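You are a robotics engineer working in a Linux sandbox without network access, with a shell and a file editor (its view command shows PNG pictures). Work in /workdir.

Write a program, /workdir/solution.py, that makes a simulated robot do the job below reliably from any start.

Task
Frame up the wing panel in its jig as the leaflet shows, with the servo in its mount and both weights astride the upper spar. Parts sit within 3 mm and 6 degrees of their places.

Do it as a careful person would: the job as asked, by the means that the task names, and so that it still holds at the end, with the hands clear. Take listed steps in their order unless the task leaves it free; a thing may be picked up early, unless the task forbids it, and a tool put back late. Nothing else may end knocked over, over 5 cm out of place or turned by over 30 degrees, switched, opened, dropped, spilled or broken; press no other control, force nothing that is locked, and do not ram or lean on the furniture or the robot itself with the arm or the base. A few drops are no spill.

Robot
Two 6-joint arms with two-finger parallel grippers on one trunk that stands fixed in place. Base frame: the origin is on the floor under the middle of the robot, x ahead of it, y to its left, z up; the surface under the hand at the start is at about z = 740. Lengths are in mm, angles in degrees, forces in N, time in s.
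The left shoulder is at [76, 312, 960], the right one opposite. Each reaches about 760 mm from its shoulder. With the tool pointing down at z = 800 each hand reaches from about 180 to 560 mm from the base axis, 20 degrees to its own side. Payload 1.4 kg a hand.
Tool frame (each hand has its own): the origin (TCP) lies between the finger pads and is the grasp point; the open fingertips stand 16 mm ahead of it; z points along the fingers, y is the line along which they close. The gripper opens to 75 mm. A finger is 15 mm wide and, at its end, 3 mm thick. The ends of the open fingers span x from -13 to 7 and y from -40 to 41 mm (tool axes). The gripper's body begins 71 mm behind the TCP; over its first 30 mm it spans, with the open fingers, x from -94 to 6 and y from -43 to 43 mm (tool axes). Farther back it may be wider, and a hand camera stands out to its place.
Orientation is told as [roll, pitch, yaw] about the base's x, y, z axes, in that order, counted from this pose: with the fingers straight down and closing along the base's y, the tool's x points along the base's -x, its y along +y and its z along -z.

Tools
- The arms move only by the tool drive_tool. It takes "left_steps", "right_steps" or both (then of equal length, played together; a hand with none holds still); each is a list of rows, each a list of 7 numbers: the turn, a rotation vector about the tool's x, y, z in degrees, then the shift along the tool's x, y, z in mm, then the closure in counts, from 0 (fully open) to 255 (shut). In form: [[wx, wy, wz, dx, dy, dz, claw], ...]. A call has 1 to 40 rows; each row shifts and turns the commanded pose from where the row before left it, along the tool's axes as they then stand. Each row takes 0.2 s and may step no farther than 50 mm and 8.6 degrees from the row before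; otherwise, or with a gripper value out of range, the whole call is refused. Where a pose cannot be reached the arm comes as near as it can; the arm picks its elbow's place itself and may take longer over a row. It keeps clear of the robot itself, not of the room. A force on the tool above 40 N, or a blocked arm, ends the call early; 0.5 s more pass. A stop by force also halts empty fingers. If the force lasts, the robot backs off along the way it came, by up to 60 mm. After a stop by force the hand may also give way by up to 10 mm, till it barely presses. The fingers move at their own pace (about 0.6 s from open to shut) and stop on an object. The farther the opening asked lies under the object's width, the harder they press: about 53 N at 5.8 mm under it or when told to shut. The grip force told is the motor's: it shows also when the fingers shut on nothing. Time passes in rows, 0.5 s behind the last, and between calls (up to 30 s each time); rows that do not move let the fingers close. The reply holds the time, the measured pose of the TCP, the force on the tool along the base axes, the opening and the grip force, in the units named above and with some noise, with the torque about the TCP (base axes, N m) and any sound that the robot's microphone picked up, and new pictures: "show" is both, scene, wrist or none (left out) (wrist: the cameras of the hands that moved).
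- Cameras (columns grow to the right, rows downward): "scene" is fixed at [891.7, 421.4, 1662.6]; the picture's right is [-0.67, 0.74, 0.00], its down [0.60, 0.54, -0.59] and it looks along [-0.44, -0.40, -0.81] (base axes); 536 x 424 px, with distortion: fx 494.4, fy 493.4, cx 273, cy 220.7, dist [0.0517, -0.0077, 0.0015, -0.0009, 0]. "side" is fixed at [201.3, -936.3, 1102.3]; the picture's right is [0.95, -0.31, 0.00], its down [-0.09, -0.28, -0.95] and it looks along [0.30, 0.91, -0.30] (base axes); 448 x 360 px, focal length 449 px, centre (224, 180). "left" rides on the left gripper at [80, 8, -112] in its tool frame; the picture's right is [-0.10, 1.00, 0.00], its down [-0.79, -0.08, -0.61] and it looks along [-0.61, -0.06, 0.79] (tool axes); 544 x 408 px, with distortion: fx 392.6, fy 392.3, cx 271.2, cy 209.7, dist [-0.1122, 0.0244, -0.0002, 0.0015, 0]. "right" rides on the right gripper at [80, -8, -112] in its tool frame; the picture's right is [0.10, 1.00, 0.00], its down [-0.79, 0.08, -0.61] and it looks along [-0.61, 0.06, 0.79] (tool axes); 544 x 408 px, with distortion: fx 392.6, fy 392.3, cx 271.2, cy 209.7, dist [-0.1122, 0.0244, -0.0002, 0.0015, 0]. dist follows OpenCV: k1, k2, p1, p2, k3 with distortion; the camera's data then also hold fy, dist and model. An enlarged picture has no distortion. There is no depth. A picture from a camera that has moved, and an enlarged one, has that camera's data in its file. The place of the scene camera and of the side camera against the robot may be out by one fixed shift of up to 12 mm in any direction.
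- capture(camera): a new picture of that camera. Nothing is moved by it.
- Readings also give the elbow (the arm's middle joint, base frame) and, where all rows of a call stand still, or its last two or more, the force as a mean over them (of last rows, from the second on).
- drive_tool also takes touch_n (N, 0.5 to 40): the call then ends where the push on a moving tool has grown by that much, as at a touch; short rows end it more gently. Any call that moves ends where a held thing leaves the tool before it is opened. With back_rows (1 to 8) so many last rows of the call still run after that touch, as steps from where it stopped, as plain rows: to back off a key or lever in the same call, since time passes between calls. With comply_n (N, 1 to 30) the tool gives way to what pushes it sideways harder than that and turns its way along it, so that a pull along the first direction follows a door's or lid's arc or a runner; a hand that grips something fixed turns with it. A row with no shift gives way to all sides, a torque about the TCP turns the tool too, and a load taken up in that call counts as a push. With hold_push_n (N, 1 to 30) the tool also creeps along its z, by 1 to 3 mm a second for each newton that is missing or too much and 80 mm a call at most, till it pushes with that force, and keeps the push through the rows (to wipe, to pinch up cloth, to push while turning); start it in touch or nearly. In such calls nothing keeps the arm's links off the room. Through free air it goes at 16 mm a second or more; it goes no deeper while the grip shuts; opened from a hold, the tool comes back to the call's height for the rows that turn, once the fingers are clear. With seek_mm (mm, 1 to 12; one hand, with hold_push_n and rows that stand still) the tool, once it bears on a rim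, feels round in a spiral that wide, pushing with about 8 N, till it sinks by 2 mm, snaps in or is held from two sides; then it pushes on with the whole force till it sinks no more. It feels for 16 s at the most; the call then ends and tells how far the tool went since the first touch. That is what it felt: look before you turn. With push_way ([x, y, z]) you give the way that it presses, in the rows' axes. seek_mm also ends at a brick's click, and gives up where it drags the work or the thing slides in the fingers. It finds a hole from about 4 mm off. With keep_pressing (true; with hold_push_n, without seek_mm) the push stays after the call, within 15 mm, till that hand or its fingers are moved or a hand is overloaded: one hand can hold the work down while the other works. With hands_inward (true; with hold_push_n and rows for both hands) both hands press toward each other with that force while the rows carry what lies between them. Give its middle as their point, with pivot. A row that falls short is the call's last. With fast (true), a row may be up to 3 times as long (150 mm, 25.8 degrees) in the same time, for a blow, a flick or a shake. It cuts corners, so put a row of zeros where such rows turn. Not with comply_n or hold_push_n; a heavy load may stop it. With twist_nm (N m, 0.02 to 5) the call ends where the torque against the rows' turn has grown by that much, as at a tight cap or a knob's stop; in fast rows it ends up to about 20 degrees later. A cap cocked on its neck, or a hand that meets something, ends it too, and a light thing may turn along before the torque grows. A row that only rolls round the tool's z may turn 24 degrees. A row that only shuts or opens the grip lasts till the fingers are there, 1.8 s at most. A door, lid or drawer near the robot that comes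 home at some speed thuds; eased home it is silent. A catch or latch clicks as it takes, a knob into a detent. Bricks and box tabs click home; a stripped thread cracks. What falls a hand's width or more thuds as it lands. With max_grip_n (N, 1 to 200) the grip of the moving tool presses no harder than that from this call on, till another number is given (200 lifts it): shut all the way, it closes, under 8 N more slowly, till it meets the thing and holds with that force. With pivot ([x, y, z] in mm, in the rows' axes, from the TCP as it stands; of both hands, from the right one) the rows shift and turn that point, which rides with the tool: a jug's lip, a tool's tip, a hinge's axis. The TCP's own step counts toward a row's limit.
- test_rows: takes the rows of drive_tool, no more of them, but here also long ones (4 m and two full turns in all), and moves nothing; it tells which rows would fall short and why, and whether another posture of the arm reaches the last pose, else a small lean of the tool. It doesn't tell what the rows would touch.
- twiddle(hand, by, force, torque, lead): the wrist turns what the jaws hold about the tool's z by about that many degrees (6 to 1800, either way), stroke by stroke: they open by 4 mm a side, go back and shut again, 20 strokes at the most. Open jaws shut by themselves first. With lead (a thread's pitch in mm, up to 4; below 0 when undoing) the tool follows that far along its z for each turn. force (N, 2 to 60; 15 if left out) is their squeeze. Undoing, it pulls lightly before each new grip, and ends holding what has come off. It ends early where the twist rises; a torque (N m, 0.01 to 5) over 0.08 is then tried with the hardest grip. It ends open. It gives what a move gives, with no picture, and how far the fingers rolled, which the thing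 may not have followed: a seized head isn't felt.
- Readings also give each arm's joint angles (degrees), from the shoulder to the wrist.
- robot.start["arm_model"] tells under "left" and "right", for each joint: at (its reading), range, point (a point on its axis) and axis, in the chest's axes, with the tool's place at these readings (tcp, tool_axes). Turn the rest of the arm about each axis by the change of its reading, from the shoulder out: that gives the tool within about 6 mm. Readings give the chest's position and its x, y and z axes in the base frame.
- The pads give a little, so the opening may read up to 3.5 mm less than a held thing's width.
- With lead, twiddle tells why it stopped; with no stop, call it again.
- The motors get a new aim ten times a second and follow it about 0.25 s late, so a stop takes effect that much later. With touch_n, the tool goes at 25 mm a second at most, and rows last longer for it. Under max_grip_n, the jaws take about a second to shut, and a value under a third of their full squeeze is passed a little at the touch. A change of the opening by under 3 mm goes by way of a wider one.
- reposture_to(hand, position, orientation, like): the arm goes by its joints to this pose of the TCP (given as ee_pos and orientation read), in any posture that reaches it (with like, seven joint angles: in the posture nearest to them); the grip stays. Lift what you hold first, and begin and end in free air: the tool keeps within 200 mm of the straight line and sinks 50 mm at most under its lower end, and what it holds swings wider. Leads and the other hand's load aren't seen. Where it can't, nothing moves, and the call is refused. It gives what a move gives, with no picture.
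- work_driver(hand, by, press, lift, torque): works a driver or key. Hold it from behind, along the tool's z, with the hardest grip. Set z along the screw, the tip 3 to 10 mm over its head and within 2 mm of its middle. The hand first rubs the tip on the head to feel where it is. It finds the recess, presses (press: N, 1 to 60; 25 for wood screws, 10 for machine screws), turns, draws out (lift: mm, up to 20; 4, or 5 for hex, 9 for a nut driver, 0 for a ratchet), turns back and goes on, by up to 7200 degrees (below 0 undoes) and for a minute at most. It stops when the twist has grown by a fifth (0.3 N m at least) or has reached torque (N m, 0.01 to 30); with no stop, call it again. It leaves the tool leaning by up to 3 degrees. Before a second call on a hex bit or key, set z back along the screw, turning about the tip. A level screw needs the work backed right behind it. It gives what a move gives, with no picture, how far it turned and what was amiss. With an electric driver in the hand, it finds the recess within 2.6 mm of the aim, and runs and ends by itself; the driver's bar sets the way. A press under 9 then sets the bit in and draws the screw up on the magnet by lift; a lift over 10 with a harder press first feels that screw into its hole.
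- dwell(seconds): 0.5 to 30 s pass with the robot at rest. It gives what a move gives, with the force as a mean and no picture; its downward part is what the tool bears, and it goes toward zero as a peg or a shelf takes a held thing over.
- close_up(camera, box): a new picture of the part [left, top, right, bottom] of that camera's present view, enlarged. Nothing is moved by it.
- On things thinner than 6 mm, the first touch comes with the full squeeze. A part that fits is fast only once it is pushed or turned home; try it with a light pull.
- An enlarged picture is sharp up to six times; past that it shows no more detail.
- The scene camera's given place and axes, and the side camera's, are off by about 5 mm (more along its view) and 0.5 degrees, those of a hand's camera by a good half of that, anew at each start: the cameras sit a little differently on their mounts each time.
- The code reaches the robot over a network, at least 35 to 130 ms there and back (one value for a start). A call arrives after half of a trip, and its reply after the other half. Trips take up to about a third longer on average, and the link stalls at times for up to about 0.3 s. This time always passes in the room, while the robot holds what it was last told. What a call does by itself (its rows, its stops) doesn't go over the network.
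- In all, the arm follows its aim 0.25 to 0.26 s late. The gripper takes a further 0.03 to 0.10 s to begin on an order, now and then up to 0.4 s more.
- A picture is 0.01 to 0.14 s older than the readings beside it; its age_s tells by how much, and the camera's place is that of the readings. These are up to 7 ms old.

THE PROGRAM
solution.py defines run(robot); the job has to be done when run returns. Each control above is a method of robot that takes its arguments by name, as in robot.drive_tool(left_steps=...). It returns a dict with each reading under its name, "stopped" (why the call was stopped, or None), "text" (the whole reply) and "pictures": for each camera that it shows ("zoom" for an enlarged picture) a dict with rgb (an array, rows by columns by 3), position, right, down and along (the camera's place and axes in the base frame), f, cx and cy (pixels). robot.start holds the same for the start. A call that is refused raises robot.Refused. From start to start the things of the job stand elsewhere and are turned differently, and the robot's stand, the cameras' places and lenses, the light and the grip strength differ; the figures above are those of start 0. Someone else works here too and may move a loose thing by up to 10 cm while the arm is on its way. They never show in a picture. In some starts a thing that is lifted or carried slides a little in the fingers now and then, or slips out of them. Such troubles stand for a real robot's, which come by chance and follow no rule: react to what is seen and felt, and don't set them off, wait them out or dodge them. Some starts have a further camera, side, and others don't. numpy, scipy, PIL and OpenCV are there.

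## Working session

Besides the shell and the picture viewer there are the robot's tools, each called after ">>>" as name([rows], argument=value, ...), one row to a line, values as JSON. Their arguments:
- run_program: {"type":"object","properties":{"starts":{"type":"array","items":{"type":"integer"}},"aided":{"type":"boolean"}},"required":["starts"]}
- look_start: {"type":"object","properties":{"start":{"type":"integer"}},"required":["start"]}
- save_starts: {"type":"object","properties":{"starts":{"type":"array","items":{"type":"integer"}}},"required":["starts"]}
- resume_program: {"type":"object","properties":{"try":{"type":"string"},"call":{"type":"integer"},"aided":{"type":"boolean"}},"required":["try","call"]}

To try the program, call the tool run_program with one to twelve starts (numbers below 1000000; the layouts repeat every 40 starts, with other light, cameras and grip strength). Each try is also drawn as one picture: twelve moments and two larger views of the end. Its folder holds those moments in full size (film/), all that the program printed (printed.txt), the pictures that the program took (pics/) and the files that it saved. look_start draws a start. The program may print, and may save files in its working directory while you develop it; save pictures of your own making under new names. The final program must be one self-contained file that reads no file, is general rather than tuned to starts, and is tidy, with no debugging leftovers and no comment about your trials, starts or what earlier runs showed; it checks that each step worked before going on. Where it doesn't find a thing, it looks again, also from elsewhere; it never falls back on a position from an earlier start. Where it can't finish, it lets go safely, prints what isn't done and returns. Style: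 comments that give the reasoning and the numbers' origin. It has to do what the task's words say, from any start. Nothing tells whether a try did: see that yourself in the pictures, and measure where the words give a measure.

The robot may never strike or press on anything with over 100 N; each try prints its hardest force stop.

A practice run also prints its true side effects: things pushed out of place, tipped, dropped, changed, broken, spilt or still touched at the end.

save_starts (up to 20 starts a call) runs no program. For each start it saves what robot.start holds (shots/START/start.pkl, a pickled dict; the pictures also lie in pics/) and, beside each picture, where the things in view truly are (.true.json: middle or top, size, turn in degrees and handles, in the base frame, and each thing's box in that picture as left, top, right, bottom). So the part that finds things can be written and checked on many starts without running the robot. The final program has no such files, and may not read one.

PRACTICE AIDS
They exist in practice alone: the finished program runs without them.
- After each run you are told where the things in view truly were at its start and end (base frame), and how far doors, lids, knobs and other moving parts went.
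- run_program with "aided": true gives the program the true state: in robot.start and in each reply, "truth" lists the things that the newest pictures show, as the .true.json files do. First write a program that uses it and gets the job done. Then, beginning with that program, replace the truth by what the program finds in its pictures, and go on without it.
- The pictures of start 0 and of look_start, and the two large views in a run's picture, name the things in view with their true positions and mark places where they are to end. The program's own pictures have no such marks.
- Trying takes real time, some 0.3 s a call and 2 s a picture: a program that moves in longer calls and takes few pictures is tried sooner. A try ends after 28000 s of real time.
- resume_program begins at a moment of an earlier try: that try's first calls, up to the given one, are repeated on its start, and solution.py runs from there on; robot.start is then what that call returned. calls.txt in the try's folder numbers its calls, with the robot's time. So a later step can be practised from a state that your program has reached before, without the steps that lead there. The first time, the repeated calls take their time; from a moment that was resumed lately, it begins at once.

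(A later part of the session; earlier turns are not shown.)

```bash
cd /workdir; ls; ls src dev runs; wc -l src/*
```

```text
dev
mont.py
pics
runs
shots
solution.py
src
start0
dev:
alib.py
dv.py
exp_cal.py
exp_dither.py
exp_meas.py
exp_ramp.py
exp_survey.py
fitarm.py
fitarm2.py
fitfinger.py
fitjig.py
fitrib.py
fitsmall.py
fitstrip.py
hyst.py
plan.py
show.py
v0.py
xlib.py

runs:
002_start1
003_start2
004_start2
005_start2
006_start2
007_start2
008_start2
009_start2
010_start0
011_start0
012_start2
012_start4

src:
00_head.py
10_geometry.py
20_vision.py
30_models.py
40_chain.py
50_arm.py
60_cell.py
    6 src/00_head.py
   84 src/10_geometry.py
  342 src/20_vision.py
   94 src/30_models.py
  139 src/40_chain.py
  119 src/50_arm.py
  113 src/60_cell.py
  897 total
```

View /workdir/pics/m.png

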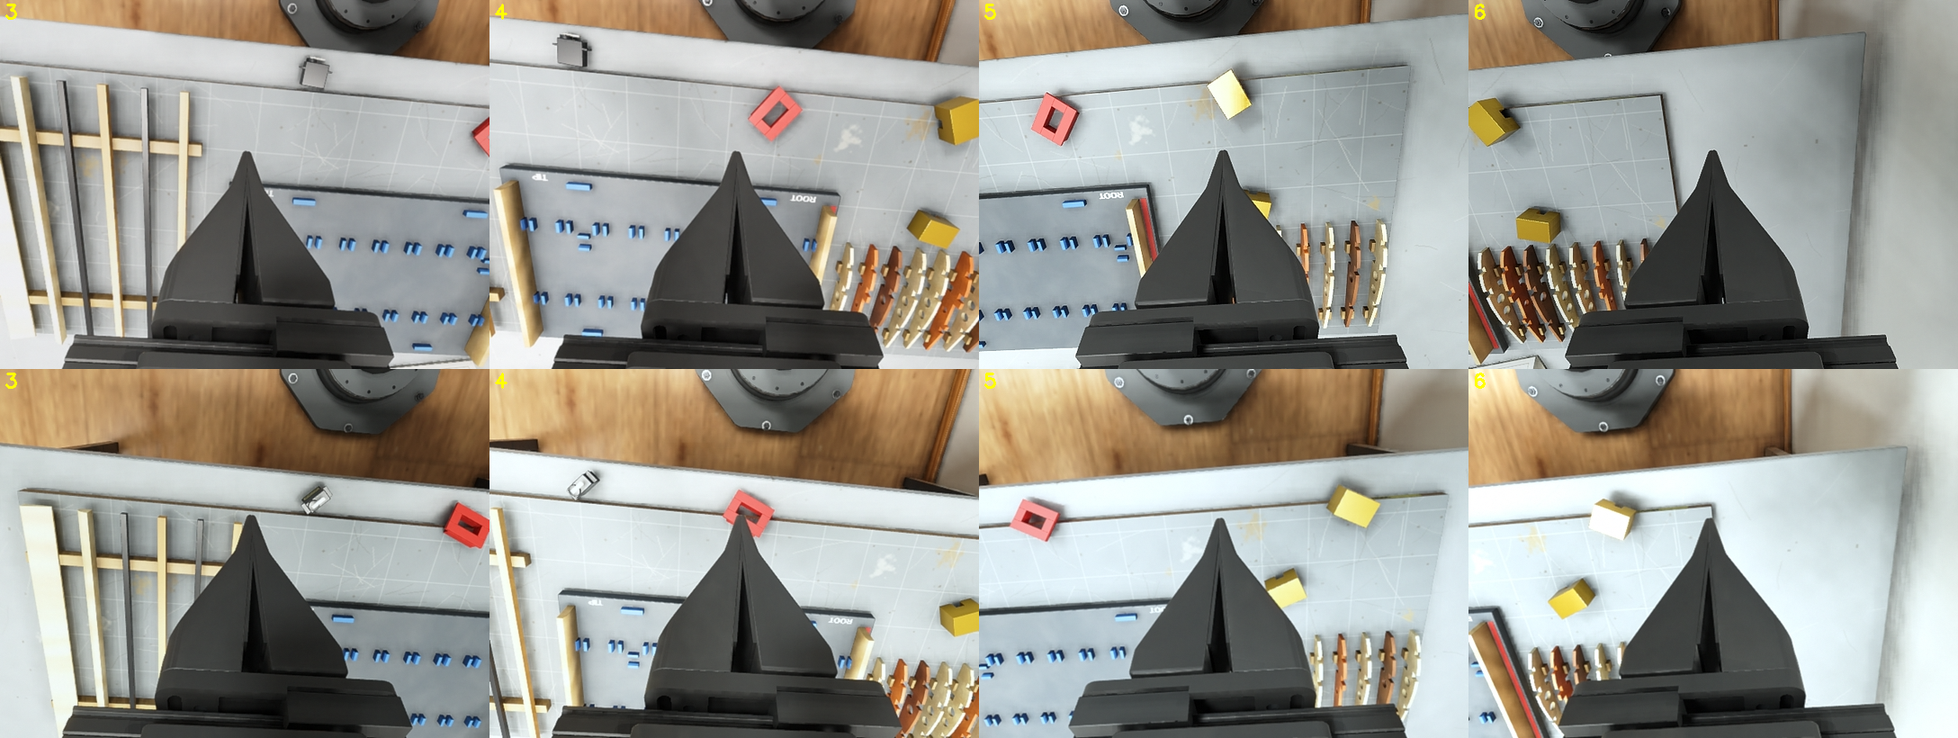

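```bash
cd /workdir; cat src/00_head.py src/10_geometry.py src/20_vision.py
```

```text
"""Frames up a model wing panel in its jig, in the order of the leaflet."""
import cv2
import numpy as np
from scipy.spatial.transform import Rotation


# ======================================================================================
# Poses.  A pose is a 4x4 matrix in mm; a twist is (turn vector in rad, shift in mm).
# ======================================================================================

DEG = np.pi / 180
UP = np.array([0., 0., 1.])
TOOL_DOWN = np.diag([-1., 1., -1.])      # the tool's axes at orientation [0, 0, 0]


def pose(R=None, p=(0, 0, 0)):
    T = np.eye(4)
    if R is not None:
        T[:3, :3] = R
    T[:3, 3] = p
    return T


def at(x=0., y=0., z=0., roll=0., pitch=0., yaw=0.):
    return pose(Rotation.from_euler('xyz', [roll, pitch, yaw], degrees=True).as_matrix(), (x, y, z))


def inv(T):
    return pose(T[:3, :3].T, -T[:3, :3].T @ T[:3, 3])


def apply(T, points):
    return np.asarray(points, float) @ T[:3, :3].T + T[:3, 3]


def turn(vector):
    return cv2.Rodrigues(np.asarray(vector, float))[0]


def turn_vector(R):
    return Rotation.from_matrix(R).as_rotvec()


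def from_twist(t):
    return pose(turn(t[:3]), t[3:])


def to_twist(T):
    return np.r_[turn_vector(T[:3, :3]), T[:3, 3]]


def cross_matrix(v):
    return np.array([[0, -v[2], v[1]], [v[2], 0, -v[0]], [-v[1], v[0], 0]])


def adjoint(T):
    """Carries a twist from the frame T into the frame that T is given in."""
    A = np.zeros((6, 6))
    A[:3, :3] = A[3:, 3:] = T[:3, :3]
    A[3:, :3] = cross_matrix(T[:3, 3]) @ T[:3, :3]
    return A


def spread(degrees, mm):
    """Covariance of a twist from its standard deviations (one number, or one per axis)."""
    return np.diag(np.r_[np.ones(3) * degrees * DEG, np.ones(3) * mm] ** 2)


def carried(T, cov):
    A = adjoint(T)
    return A @ cov @ A.T


def shifted(T, by):
    return pose(T[:3, :3], T[:3, 3] + by)


def heading(T):
    return np.degrees(np.arctan2(T[1, 0], T[0, 0]))


def tilt(T):
    return np.degrees(np.arccos(np.clip(T[2, 2], -1, 1)))


def gap(A, B):
    """Distance (mm) and angle (degrees) between two poses."""
    t = to_twist(inv(A) @ B)
    return np.linalg.norm(t[3:]), np.degrees(np.linalg.norm(t[:3]))

# ======================================================================================
# Seeing.  Every thing is a polyhedron.  It is drawn at its expected pose, the picture is
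# searched across each drawn edge for a step of the expected colours, and the pose is
# moved until drawn and found edges agree.
# ======================================================================================

# Per paint: warmth = log(red / blue) and log brightness of a face turned upward.  Only
# their differences across an edge are used, so exposure and colour cast drop out.
PAINTS = dict(unknown=(0., 0.), plate=(-.15, -.45), mat=(-.05, -.1), blue=(-.9, -.45), spruce=(.6, .2),
              balsa=(.4, .35), brown=(.85, -.4), orange=(1.4, -.2), red=(1.2, -.45), brass=(1.2, .1),
              black=(0., -1.3), white=(0., .35), finger=(0., -1.4))
PAINT = {name: i for i, name in enumerate(PAINTS)}
PAINT_LOOK = np.array(list(PAINTS.values()))


class Solid:
    """Corners, faces (corner lists, anticlockwise from outside) and a paint for each face."""

    def __init__(self, corners, faces, paints):
        self.corners, self.faces, self.paints = np.array(corners, float), faces, np.array(paints)
        normals, edges, waiting = [], [], {}
        for i, face in enumerate(faces):
            p = self.corners[face]
            n = np.cross(p - p[0], np.roll(p, -1, 0) - p[0]).sum(0)
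            normals.append(n / max(np.linalg.norm(n), 1e-9))
            for a, b in zip(face, face[1:] + face[:1]):
                if (b, a) in waiting:
                    edges.append((a, b, i, waiting.pop((b, a))))
                else:
                    waiting[a, b] = i
        self.normals, self.edges = np.array(normals), np.array(edges)
        self.anchors = self.corners[[face[0] for face in faces]]


def prism(outline, axis, low, high, paint):
    """An outline in the two other axes (in x, y, z order), drawn out along the given axis."""
    outline = np.array(outline, float)
    x, y = outline.T
    if (x @ np.roll(y, -1) > y @ np.roll(x, -1)) == (axis == 1):
        outline = outline[::-1]
    n = len(outline)
    corners = np.vstack([np.insert(outline, axis, end, 1) for end in (low, high)])
    faces = [list(range(n))[::-1], list(range(n, 2 * n))]
    faces += [[i, (i + 1) % n, (i + 1) % n + n, i + n] for i in range(n)]
    return Solid(corners, faces, [PAINT[paint]] * len(faces))


def loft(rings, paint):
    """A solid through a row of outlines that have the same number of corners."""
    n, corners = len(rings[0]), np.vstack(rings)
    faces = [list(range(n))[::-1], list(range(len(corners) - n, len(corners)))]
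    faces += [[k + i, k + (i + 1) % n, k + (i + 1) % n + n, k + i + n]
              for k in range(0, len(corners) - n, n) for i in range(n)]
    solid = Solid(corners, faces, [PAINT[paint]] * len(faces))
    outward = solid.normals[0] @ (corners[0] - corners.mean(0)) > 0
    return solid if outward else Solid(corners, [face[::-1] for face in faces], solid.paints)


def box(x, y, z, paint):
    return prism([(x[0], y[0]), (x[1], y[0]), (x[1], y[1]), (x[0], y[1])], 2, *z, paint)


def union(solids):
    corners, faces, paints = [], [], []
    for s in solids:
        faces += [[i + len(corners) for i in face] for face in s.faces]
        corners += list(s.corners)
        paints += list(s.paints)
    return Solid(corners, faces, paints)


def moved(solid, T):
    return Solid(apply(T, solid.corners), solid.faces, solid.paints)


class View:
    """An enlarged picture (those have no distortion) with its camera's data."""

    def __init__(self, picture):
        self.rgb = picture['rgb'].astype(np.float32)
        self.f, self.centre = picture['f'], np.array([picture['cx'], picture['cy']])
        self.height, self.width = self.rgb.shape[:2]
        axes = np.array([picture['right'], picture['down'], picture['along']]).T
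        self.told = pose(Rotation.from_matrix(axes).as_matrix(), picture['position'])
        self.smooth = cv2.GaussianBlur(self.rgb, (0, 0), .7)

    def project(self, points):
        """Pixels of points in the camera's frame."""
        return points[..., :2] / np.maximum(points[..., 2:], 1e-3) * self.f + self.centre

    def rays(self, pixels):
        flat = (np.asarray(pixels, float) - self.centre) / self.f
        return np.concatenate([flat, np.ones_like(flat[..., :1])], -1)

    def hues(self):
        """log(red / green), log(blue / green) and brightness, with the grey surroundings made neutral."""
        rgb = self.smooth + 12
        hues = np.log(rgb[..., ::2] / rgb[..., 1:2])
        some, grey = hues[::4, ::4][rgb[::4, ::4, 1] > 70], np.zeros(2)
        for _ in range(4):
            weight = np.exp(-((some - grey) ** 2).sum(1) / .03)
            grey = weight @ some / (weight.sum() + 1e-9)
        return hues[..., 0] - grey[0], hues[..., 1] - grey[1], self.smooth.mean(2)

    def colours(self, pixels):
        pixels = pixels.astype(np.float32)
        return cv2.remap(self.smooth, pixels[..., 0], pixels[..., 1], cv2.INTER_CUBIC,
                         borderMode=cv2.BORDER_REPLICATE)


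def warmth_and_light(rgb):
    rgb = np.maximum(rgb, 0) + 12          # the offset keeps the grain of dark pixels out
    return np.stack([np.log(rgb[..., 0] / rgb[..., 2]), np.log(rgb.mean(-1))], -1)


def clip_near(p, near=15.):
    """The part of a polygon that lies in front of the camera."""
    kept = []
    for a, b in zip(p, np.roll(p, -1, 0)):
        if a[2] >= near:
            kept.append(a)
        if (a[2] >= near) != (b[2] >= near):
            kept.append(a + (b - a) * (near - a[2]) / (b[2] - a[2]))
    return np.array(kept)


class Drawing:
    """Depth-buffer drawing of (solid, pose in the camera's frame) pairs."""

    def __init__(self, view, things, up):
        shape = view.height, view.width
        self.nearness = np.zeros(shape, np.float32)           # 1 / depth
        self.face = np.zeros(shape, np.int32)
        looks, paints, owners = [np.zeros((1, 2))], [[PAINT['unknown']]], [[-1]]
        columns = ((np.arange(view.width) - view.centre[0]) / view.f).astype(np.float32)
        rows = ((np.arange(view.height) - view.centre[1]) / view.f).astype(np.float32)[:, None]
        first = 1
        for number, (solid, T) in enumerate(things):
            corners, normals = apply(T, solid.corners), solid.normals @ T[:3, :3].T
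            offsets = (apply(T, solid.anchors) * normals).sum(1)
            pixels = view.project(corners)
            out_of_view = (pixels.max(0) < 0).any() or (pixels.min(0) > shape[::-1]).any()
            for i in np.flatnonzero((offsets < -1e-3) & (not out_of_view)):
                face = solid.faces[i]
                outline = pixels[face]
                if corners[face, 2].min() < 15:
                    cut = clip_near(corners[face])
                    if len(cut) < 3:
                        continue
                    outline = view.project(cut)
                x0, y0 = np.maximum(outline.min(0), 0).astype(int)
                x1, y1 = np.minimum(outline.max(0) + 2, shape[::-1]).astype(int)
                if x1 <= x0 or y1 <= y0:
                    continue
                inside = np.zeros((y1 - y0, x1 - x0), np.uint8)
                cv2.fillPoly(inside, [np.round((outline - (x0, y0)) * 8).astype(np.int32)], 1, shift=3)
                a, b, c = normals[i] / offsets[i]
                nearness = np.minimum(a * columns[x0:x1] + (b * rows[y0:y1] + c),
                                      1 / max(corners[face, 2].min(), 15))
                front = (inside > 0) & (nearness > self.nearness[y0:y1, x0:x1])
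                self.nearness[y0:y1, x0:x1][front] = nearness[front]
                self.face[y0:y1, x0:x1][front] = first + i
            look = PAINT_LOOK[solid.paints].copy()
            look[:, 1] -= .55 * (1 - np.maximum(normals @ up, 0))     # upright faces get less light
            looks.append(look)
            paints.append(solid.paints)
            owners.append(np.full(len(look), number))
            first += len(look)
        self.looks, self.paints, self.owners = map(np.concatenate, (looks, paints, owners))
        self.paint, self.owner = self.paints[self.face], self.owners[self.face]


class Edges:
    """Points on a solid's visible edges, each with the colour steps found across it."""

    CANDIDATES = 3

    def __init__(self, view, drawing, solid, T, reach, spacing=5, margin=5):
        self.view, self.T = view, T
        self.sample(view, drawing, solid, T, spacing, margin)
        if len(self.points):
            self.search(view, int(np.ceil(reach)))

    def sample(self, view, drawing, solid, T, spacing, margin):
        corners, normals = apply(T, solid.corners), solid.normals @ T[:3, :3].T
        facing = (apply(T, solid.anchors) * normals).sum(1) < 0
        e = solid.edges[facing[solid.edges[:, 2]] | facing[solid.edges[:, 3]]]
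        a, b = corners[e[:, 0]], corners[e[:, 1]]
        depth = np.maximum((a[:, 2] + b[:, 2]) / 2, 60)
        length = np.minimum(np.linalg.norm(b - a, axis=1) * view.f / depth,
                            np.linalg.norm(view.project(b) - view.project(a), axis=1))
        count = np.where(length > 4, np.maximum(length // spacing, 1), 0).astype(int)
        which = np.repeat(np.arange(len(e)), count)
        share = (np.arange(len(which)) - np.repeat(np.cumsum(count) - count, count) + 1) / (count[which] + 1)
        points = a[which] + (b - a)[which] * share[:, None]
        pixels = view.project(points)
        along = view.project(points + (b - a)[which] * 1e-3) - pixels
        along /= np.maximum(np.linalg.norm(along, axis=1, keepdims=True), 1e-12)
        across = along[:, ::-1] * (-1, 1)
        keep = (points[:, 2] > 20) & (pixels > 5).all(1) & (pixels < (view.width - 6, view.height - 6)).all(1)
        keep = np.flatnonzero(keep)
        sides = [tuple(np.round(pixels[keep] + across[keep] * s).astype(int).T[::-1]) for s in (-1.8, 0, 1.8)]
        in_front = 1 / np.maximum(drawing.nearness[sides[1]], 1e-9) > points[keep, 2] * (1 - 4 / view.f) - .5
        size = 2 * margin + 1
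        by_finger = cv2.dilate((drawing.paint == PAINT['finger']).astype(np.uint8), np.ones((size, size)))
        step = drawing.looks[drawing.face[sides[2]]] - drawing.looks[drawing.face[sides[0]]]
        step /= (.25, .6)                  # how much each of the two varies within one paint
        good = in_front & (np.linalg.norm(step, axis=1) > .75) & (by_finger[sides[1]] == 0)
        keep = keep[good]
        self.step, self.edge, self.share = step[good], e[which[keep]], share[keep]
        self.points, self.pixels, self.across = points[keep], pixels[keep], across[keep]

    def search(self, view, reach):
        offsets = np.arange(-reach - 3, reach + 4)
        line = self.pixels[:, None] + self.across[:, None] * offsets[:, None]
        sideways = self.across[:, None, ::-1] * (-1, 1)
        rgb = sum(view.colours(line + sideways * s) for s in (-1.2, 0, 1.2)) / 3
        look = warmth_and_light(rgb) / (.25, .6)
        found = look[:, 5:-1] - look[:, 1:-5]
        match = (found * self.step[:, None]).sum(2) / (self.step ** 2).sum(1)[:, None]
        slope = rgb[:, 3:-1] - rgb[:, 1:-3]
        strength = np.hypot(1.5 * (slope[..., 0] - slope[..., 2]), .7 * slope.mean(2))
        before, here, after = strength[:, :-2], strength[:, 1:-1], strength[:, 2:]
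        inside = ((line[:, 3:-3] > 2) & (line[:, 3:-3] < (view.width - 3, view.height - 3))).all(2)
        score = ((here >= before) & (here > after) & inside) * np.clip((match - .15) / .4, 0, 1)
        score = score * np.clip(here / 14, 0, 1)
        peak = offsets[3:-3] + .5 * (before - after) / np.minimum(before - 2 * here + after, -1e-6)
        best = np.argsort(-score + 1e-3 * abs(offsets[3:-3]), 1)[:, :self.CANDIDATES]
        self.score = np.take_along_axis(score, best, 1)
        self.offset = np.where(self.score > 0, np.take_along_axis(peak, best, 1), 1e3)

    def jacobian(self):
        """Pixels across each edge for a twist of the solid in its own frame."""
        p, n = self.points, self.across
        g = np.c_[n, -(n * p[:, :2]).sum(1) / p[:, 2]] * (self.view.f / p[:, 2:])
        return np.c_[np.cross(p, g), g] @ adjoint(self.T)

    def weigh(self, moves, blur):
        """For expected moves across the edges: each point's weight, found offset and likelihood."""
        near = self.score * np.exp(-.5 * np.minimum(((self.offset - moves[..., None]) / blur) ** 2, 60))
        total = near.sum(-1)
        offset = (near * self.offset).sum(-1) / np.maximum(total, 1e-12)
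        return total / (total + .15), offset, np.log1p(near.max(-1) / .15)


class Sighting:
    """A fitted pose, the covariance of its twist, and the share and count of edge points found."""

    def __init__(self, T, cov, share=0., count=0, information=None):
        self.T, self.cov, self.share, self.count = T, cov, share, count
        self.information = np.zeros((6, 6)) if information is None else information

    def good(self, share=.5, count=25):
        return self.share >= share and self.count >= count


def track(view, solid, T, cov, others, up, riders=()):
    """Fits the pose (in the camera's frame) of a solid expected at T with twist covariance cov.

    others: what else is in view; riders: unfitted things, in the solid's frame, that move with it.
    """
    expected, stiffness, reach = T, np.linalg.inv(cov), None
    result = Sighting(T, cov)
    for stage in range(3):
        drawing = Drawing(view, [(solid, T)] + [(s, T @ S) for s, S in riders] + list(others), up)
        if reach is None:
            edges = Edges(view, drawing, solid, T, 0)
            if len(edges.points) < 8:
                return result
            J = edges.jacobian()
            reach = np.clip(2.8 * np.sqrt(np.percentile(((J @ cov) * J).sum(1), 90)), 4, 45)
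        edges = Edges(view, drawing, solid, T, reach)
        if len(edges.points) < 8:
            return result
        J, prior = edges.jacobian(), to_twist(inv(T) @ expected)
        # Errors along one edge go together, so all the points count as 60 independent ones at most.
        worth = min(.5, 60 / len(J))
        twists = np.zeros((1, 6))
        if reach > 5:                      # a wide search has false minima: start from many poses
            draws = np.random.default_rng(0).normal(size=(int(4 * reach), 6))
            twists = np.vstack([twists, draws @ np.linalg.cholesky(cov).T * (1.2 if stage == 0 else .1)])
        pairs = (J[:, :, None] * J[:, None]).reshape(-1, 36)
        for blur in np.geomspace(np.clip(reach / 4, 1.5, 7), .7, 9):
            weight, offset, fit = edges.weigh(twists @ J.T, blur)
            weight = weight * worth / (.6 * blur) ** 2
            information = (weight @ pairs).reshape(-1, 6, 6)
            twists = np.linalg.solve(information + stiffness,
                                     ((weight * offset) @ J + stiffness @ prior)[..., None])[..., 0]
            if len(twists) > 8:
                merit = fit.sum(1) * worth - .5 * (((twists - prior) @ stiffness) * (twists - prior)).sum(1)
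                twists = twists[np.argsort(-merit)[:max(8, int(.6 * len(twists)))]]
        weight, offset, fit = edges.weigh(twists @ J.T, 1.)
        merit = fit.sum(1) * worth - .5 * (((twists - prior) @ stiffness) * (twists - prior)).sum(1)
        best = np.argmax(merit)
        T, move = T @ from_twist(twists[best]), abs(J @ twists[best]).max()
        information = (weight[best] * worth / .45 ** 2 @ pairs).reshape(6, 6)
        found = weight[best] > .5
        result = Sighting(T, np.linalg.inv(information + stiffness), found.mean(), found.sum(), information)
        result.edges, result.found = edges, found
        if move < 1.5:
            break
        reach = np.clip(move / 3, 4, 8)
    return result



def blobs(mask, smallest):
    """The pixels (column, row) of each connected patch of a mask."""
    count, labels, stats, _ = cv2.connectedComponentsWithStats(mask.astype(np.uint8))
    return [np.argwhere(labels == i)[:, ::-1] for i in range(1, count) if stats[i, cv2.CC_STAT_AREA] >= smallest]


def match_spots(view, spots, points, T, cov):
    """Poses, best first, that lay a solid's points over spots in the picture: a coarse but wide search."""
    stiffness, blur = np.linalg.inv(cov), 7 * view.f / apply(T, points.mean(0))[2]     # 7 mm in pixels

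    def pair(P, blur):
        misses = spots[:, None] - view.project(apply(P, points))
        nearest = (misses ** 2).sum(2).argmin(1)
        misses = misses[np.arange(len(spots)), nearest]
        return nearest, misses, np.exp(-.5 * (misses ** 2).sum(1) / blur ** 2)

    draws = np.random.default_rng(0).normal(size=(1500, 6)) @ np.linalg.cholesky(cov).T
    starts = sorted((T @ from_twist(t) for t in draws), key=lambda P: -pair(P, 1.5 * blur)[2].sum())
    found = []
    for P in starts[:60]:
        for width in blur * np.geomspace(1.5, .5, 7):
            nearest, misses, weight = pair(P, width)
            p = apply(P, points[nearest])
            J = []
            for n in np.eye(2):
                g = np.c_[np.tile(n, (len(p), 1)), -(p[:, :2] @ n) / p[:, 2]] * (view.f / p[:, 2:])
                J.append(np.c_[np.cross(p, g), g] @ adjoint(P))
            J, weight, prior = np.vstack(J), np.tile(weight, 2) / width ** 2, to_twist(inv(P) @ T)
            P = P @ from_twist(np.linalg.solve((J.T * weight) @ J + stiffness,
                                               (J.T * weight) @ misses.T.ravel() + stiffness @ prior))
        found.append((pair(P, blur / 2)[2].sum() - .1 * prior @ stiffness @ prior, P))
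    distinct = []
    for _, P in sorted(found, key=lambda item: -item[0]):
        if all(gap(P, other)[0] > 15 for other in distinct):
            distinct.append(P)
    return distinct[:3]
```

```bash
cd /workdir; cat src/30_models.py src/40_chain.py
```

```text
# ======================================================================================
# Models, measured from close-ups.  The jig's frame has its origin on the plate under the
# middle of the fifth rib, x along the chord toward the trailing edge, y toward the root.
# Each part is drawn as it lies in the finished panel, with its origin on its underside.
# ======================================================================================

SLOTS = 152 - 38. * np.arange(9)         # y of the nine ribs, from the root
SPAR_X, CARBON_X = -25., (-55., 32.)
MAT_Z, TABLE_Z = -14., -26.
MAT_X, MAT_Y = (-213., 135.), (-447., 451.)
HALF_SPAN = 156.


def clip(middle, inner, height):
    """The outlines of a clip's two jaws; their chamfers take a part that is up to 1.6 mm off."""
    jaw = (inner, 0), (inner + 5, 0), (inner + 5, height), (inner + 1.2, height), (inner, height - 2.5)
    return [[(middle + s * across, z) for across, z in jaw] for s in (-1, 1)]


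def rib_clips(y, paint):
    return [prism(jaw, 0, x - 6, x + 6, paint) for jaw in clip(y, 2.4, 7.6) for x in (-43, 55)]


def jig_solid():
    pieces = [box((-102, 122), (-175, 175), (MAT_Z, 0), 'plate')]
    pieces += [jaw for y in SLOTS for jaw in rib_clips(y, 'blue')]
    pieces += [prism(jaw, 1, y - 6, y + 6, 'blue') for jaw in clip(SPAR_X, 4.4, 5.5) for y in (133, -95)]
    for s in (-1, 1):
        pieces += [box(x, (95 * s - 12, 95 * s + 12), (0, 6), 'blue') for x in ((-93.8, -87.8), (101.8, 107.8))]
        fence = (156.8, 0), (164.7, 0), (164.7, 26), (158.9, 26), (156.8, 19)
        pieces.append(prism([(s * y, z) for y, z in fence], 0, -90, 110, 'spruce'))
    return union(pieces)


RIB_TOP = np.array([(-75, 12.8), (-67, 18.7), (-58.4, 21.7), (-51.6, 24.3), (-40, 27.1), (-29.4, 27.6),
                    (-20.6, 27.6), (-5, 27), (15, 23.7), (28.6, 20.4), (35.4, 18.8), (75, 7.8)])
NOTCH_FLOORS = {CARBON_X[0]: 17.2, SPAR_X: 20., CARBON_X[1]: 13.7}
RECESS_X, RECESS_FLOOR = 5., 18.         # the orange ribs' seat for the mount


def rib_height(x):
    return np.interp(x, *RIB_TOP.T)


def rib_solid(paint):
    """Every notch is 0.8 mm wider than what goes into it."""
    cuts = [(x, 4.4 if x == SPAR_X else 3.4, floor) for x, floor in NOTCH_FLOORS.items()]
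    cuts += [(RECESS_X, 16.4, RECESS_FLOOR)] * (paint == 'orange')
    pieces = [[(x, z)] for x, z in RIB_TOP if all(abs(x - middle) > half + .1 for middle, half, _ in cuts)]
    for middle, half, floor in cuts:
        a, b = middle - half, middle + half
        pieces.append([(a, rib_height(a)), (a, floor), (b, floor), (b, rib_height(b))])
    under = [(75, 0), (SPAR_X + 4.4, 0), (SPAR_X + 4.4, 8.3), (SPAR_X - 4.4, 8.3), (SPAR_X - 4.4, 0), (-75, 0)]
    return prism(sum(sorted(pieces), []) + under, 1, -2, 2, paint)


def strip(outline, paint):
    return prism(outline, 1, -HALF_SPAN, HALF_SPAN, paint)


def mount_solid():
    """A flange 32 x 42 x 3 on a body 32 x 33 x 8, with a hole 12.8 x 23.8."""
    side = [(-16.5, 0), (16.5, 0), (16.5, 8), (21, 8), (21, 11), (-21, 11), (-21, 8), (-16.5, 8)]
    end = [(11.9, 0), (16.5, 0), (16.5, 8), (21, 8), (21, 11), (11.9, 11)]
    return union([prism(side, 0, *x, 'red') for x in ((-16, -6.4), (6.4, 16))]
                 + [prism([(s * y, z) for y, z in end], 0, -6.4, 6.4, 'red') for s in (-1, 1)])


def servo_solid():
    return union([box((-6, 6), (-11.5, 11.5), (0, 23), 'black'), box((-6, 6), (-16, 16), (16, 18.5), 'black')])


def hand_solid(opening, paint='finger', margin=0.):
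    """The two fingers in the tool's frame: z, x from and to, and thickness, from the tip back."""
    rings = (16, -8, 5, 2.9), (-15.5, -29.5, 8.5, 6.1), (-57, -47, 9, 23)
    return union([loft([[(x, s * (opening / 2 + y), z + margin) for x, y in (
        (b + margin, -margin), (b + margin, t + margin), (a - margin, .8 * t + margin), (a - margin, -margin))]
        for z, a, b, t in rings], paint) for s in (-1, 1)])


JIG = jig_solid()
CLIPS = np.array([(x, y + s, 5) for y in SLOTS for x in (-43, 55) for s in (-5, 5)]
                 + [(SPAR_X + s, y, 4) for y in (133, -95) for s in (-7, 7)]
                 + [(x, y, 4) for x in (-91, 105) for y in (-95, 95)])      # middles of the blue pieces
MAT = box(MAT_X, MAT_Y, (TABLE_Z, MAT_Z), 'mat')
WRIST = union([box((-94, 12), (-72, 72), (-100, -56), 'finger'), box((-80, -8), (-36, 36), (-270, -100), 'finger')])
SOLIDS = {
    'balsa rib': rib_solid('balsa'), 'brown rib': rib_solid('brown'), 'orange rib': rib_solid('orange'),
    'spruce spar': strip([(-4, 0), (4, 0), (4, 8), (-4, 8)], 'spruce'),
    'carbon spar': strip([(-3, 0), (3, 0), (3, 6), (-3, 6)], 'black'),
    'leading edge': strip([(-4, 0), (6, 0), (6, 12.6), (0, 10.2), (-4, 7.2), (-6, 3.5)], 'balsa'),
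    'trailing edge': strip([(-13, 0), (13, 0), (13, 1.8), (-13, 7.8)], 'balsa'),
    'mount': mount_solid(), 'servo': servo_solid(),
    'weight': prism([(-18, 0), (-5, 0), (-5, 9), (5, 9), (5, 0), (18, 0), (18, 26), (-18, 26)], 1, -13, 13, 'brass')}
# ======================================================================================
# Kinematics, and a filter that learns where the hands truly are from pictures of the jig.
# ======================================================================================

JOINTS = [0, 1, 3, 4, 5, 6]              # the readings' third entry is no joint


class Chain:
    """An arm's kinematics in the base frame, from robot.start['arm_model']; angles in degrees."""

    MASSES = np.array([1.5, 1., .5, .4, .7])      # kg, upper arm to gripper; only ratios matter

    def __init__(self, model, chest):
        self.zero = np.array(model['at'])[JOINTS]
        self.low, self.high = np.array(model['range'])[JOINTS].T
        self.points = np.array(model['point'])[JOINTS] + chest
        self.axes = np.array(model['axis'])[JOINTS]
        self.axes /= np.linalg.norm(self.axes, axis=1, keepdims=True)
        self.tool = pose(Rotation.from_matrix(np.array(model['tool_axes']).T).as_matrix(), model['tcp'] + chest)

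    def forward(self, q):
        """The tool's pose, and a point on and the direction of each joint's axis."""
        R, p = np.eye(3), np.zeros(3)
        points, axes = np.zeros((6, 3)), np.zeros((6, 3))
        for i, (point, axis) in enumerate(zip(self.points, self.axes)):
            points[i], axes[i] = R @ point + p, R @ axis
            R = R @ turn(axis * (q[i] - self.zero[i]) * DEG)
            p = points[i] - R @ point
        return pose(R, p) @ self.tool, points, axes

    def pose(self, q):
        return self.forward(q)[0]

    def jacobian(self, q):
        """The tool's pose and its twist (in its own frame) per degree of each joint."""
        T, points, axes = self.forward(q)
        R = T[:3, :3]
        return T, np.vstack([(axes @ R).T, (np.cross(axes, T[:3, 3] - points) @ R).T]) * DEG

    def torques(self, q):
        """Gravity's torque on each joint in N m; the joints give way in proportion to it."""
        T, points, axes = self.forward(q)
        middles = np.vstack([(points[1:4] + points[2:5]) / 2, points[5], apply(T, (-44, 0, -95))])
        torques = np.zeros(6)
        for j in range(1, 5):
            moment = self.MASSES[j - 1:] @ (middles[j - 1:] - points[j])
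            torques[j] = (axes[j, 1] * moment[0] - axes[j, 0] * moment[1]) * 9.81e-3
        return torques

    def guess(self, T):
        """An elbow-up posture that faces the pose, to start the solver from."""
        q = np.array([self.zero[0], 30., 85., 60., 90., 0.])
        wrist = apply(T, (-44, 0, -165)) - self.points[0]
        now = self.points[3] - self.points[0]
        q[0] += self.axes[0, 2] * np.degrees(np.arctan2(wrist[1], wrist[0]) - np.arctan2(now[1], now[0]))
        left = self.pose(q)[:3, :3].T @ T[:3, :3]
        sense = (self.tool[:3, :3].T @ self.axes[5])[2]
        q[5] = np.sign(sense) * np.degrees(np.arctan2(left[1, 0] - left[0, 1], left[0, 0] + left[1, 1]))
        return q

    def solve(self, T, q=None):
        """The joints that come nearest to a pose, and how far off (mm) that leaves the tool."""
        q = self.guess(T) if q is None else np.array(q, float)
        lever = np.array([200., 200., 200., 1., 1., 1.])
        for _ in range(25):
            now, J = self.jacobian(q)
            miss, J = to_twist(inv(now) @ T) * lever, J * lever[:, None]
            if np.linalg.norm(miss) < .005:
                break
            step = np.linalg.solve(J.T @ J + .002 * np.eye(6), J.T @ miss)
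            q = np.clip(q + step * min(1, 20 / max(abs(step).max(), 1e-9)), self.low, self.high)
            q[2] = max(q[2], 18)           # the elbow is straight at 14 degrees
        return q, np.linalg.norm(miss)

    def ease(self, q):
        """Degrees left to the nearest joint limit or to a nearly straight elbow."""
        return min((q - self.low).min(), (self.high - q).min(), (q[2] - 28) / 2)


class Calibration:
    """Kalman filter for the jig's place and each arm's errors.

    true joint = reading + offset + flex * gravity torque + slack.  Slack stands for play and
    whatever else the model lacks: it is forgotten as the joints move on.  The camera sits on
    the hand with an error of its own.
    """

    OFFSET, FLEX, SLACK, MOUNT = (np.arange(6) + 6 * k for k in range(4))
    SLACK_DEGREES = np.array([.15, .15, .2, .2, .12, .12])

    def __init__(self):
        self.jig = np.eye(4)               # in the base frame
        self.first = {'left': 6, 'right': 30}
        # Sizes of the errors: from the robot's description; flex in degrees per N m, as fitted.
        arm = np.r_[1.5, 1.5, 2., 2., 2., 2.5, 1e-3, .1, .15, .4, .6, 1e-3, self.SLACK_DEGREES,
                    [.35 * DEG] * 3, [2.] * 3]
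        self.cov = np.diag(np.r_[.05 * DEG, .05 * DEG, 3 * DEG, 25, 25, 3, arm, arm] ** 2)
        self.state = np.zeros(54)
        for first in self.first.values():
            self.state[first + self.FLEX] = 0, .05, .4, .45, .8, 0

    def part(self, side, which):
        return self.state[self.first[side] + which]

    def true_joints(self, side, chain, q):
        return (q + self.part(side, self.OFFSET) + self.part(side, self.SLACK)
                + self.part(side, self.FLEX) * chain.torques(q))

    def drift(self, side, travel):
        """Lets the slack fade after the joints have moved by so many degrees."""
        i = self.first[side] + self.SLACK
        keep = np.exp(-travel / 25 - .25 * min(travel, 1.))
        self.state[i] *= keep
        self.cov[i] *= keep
        self.cov[:, i] *= keep
        self.cov[i, i] += (1 - keep ** 2) * self.SLACK_DEGREES ** 2

    def camera(self, side, chain, mount, q):
        """The camera's pose in the jig's frame, and its twist per unit of the state."""
        tool, J = chain.jacobian(self.true_joints(side, chain, q))
        mount = mount @ from_twist(self.part(side, self.MOUNT))
        T, J = inv(self.jig) @ tool @ mount, adjoint(inv(mount)) @ J
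        H, first = np.zeros((6, 54)), self.first[side]
        H[:, :6] = -adjoint(inv(T))
        H[:, first + self.OFFSET] = H[:, first + self.SLACK] = J
        H[:, first + self.FLEX] = J * chain.torques(q)
        H[:, first + self.MOUNT] = np.eye(6)
        return T, H

    def update(self, H, miss, information):
        """Takes in a measured twist; its information matrix may be singular."""
        gain = self.cov @ H.T @ np.linalg.solve(np.eye(6) + information @ H @ self.cov @ H.T, information)
        self.state += gain @ miss
        self.cov -= gain @ H @ self.cov
        self.cov = (self.cov + self.cov.T) / 2
        self.jig = self.jig @ from_twist(self.state[:6])
        self.state[:6] = 0
```

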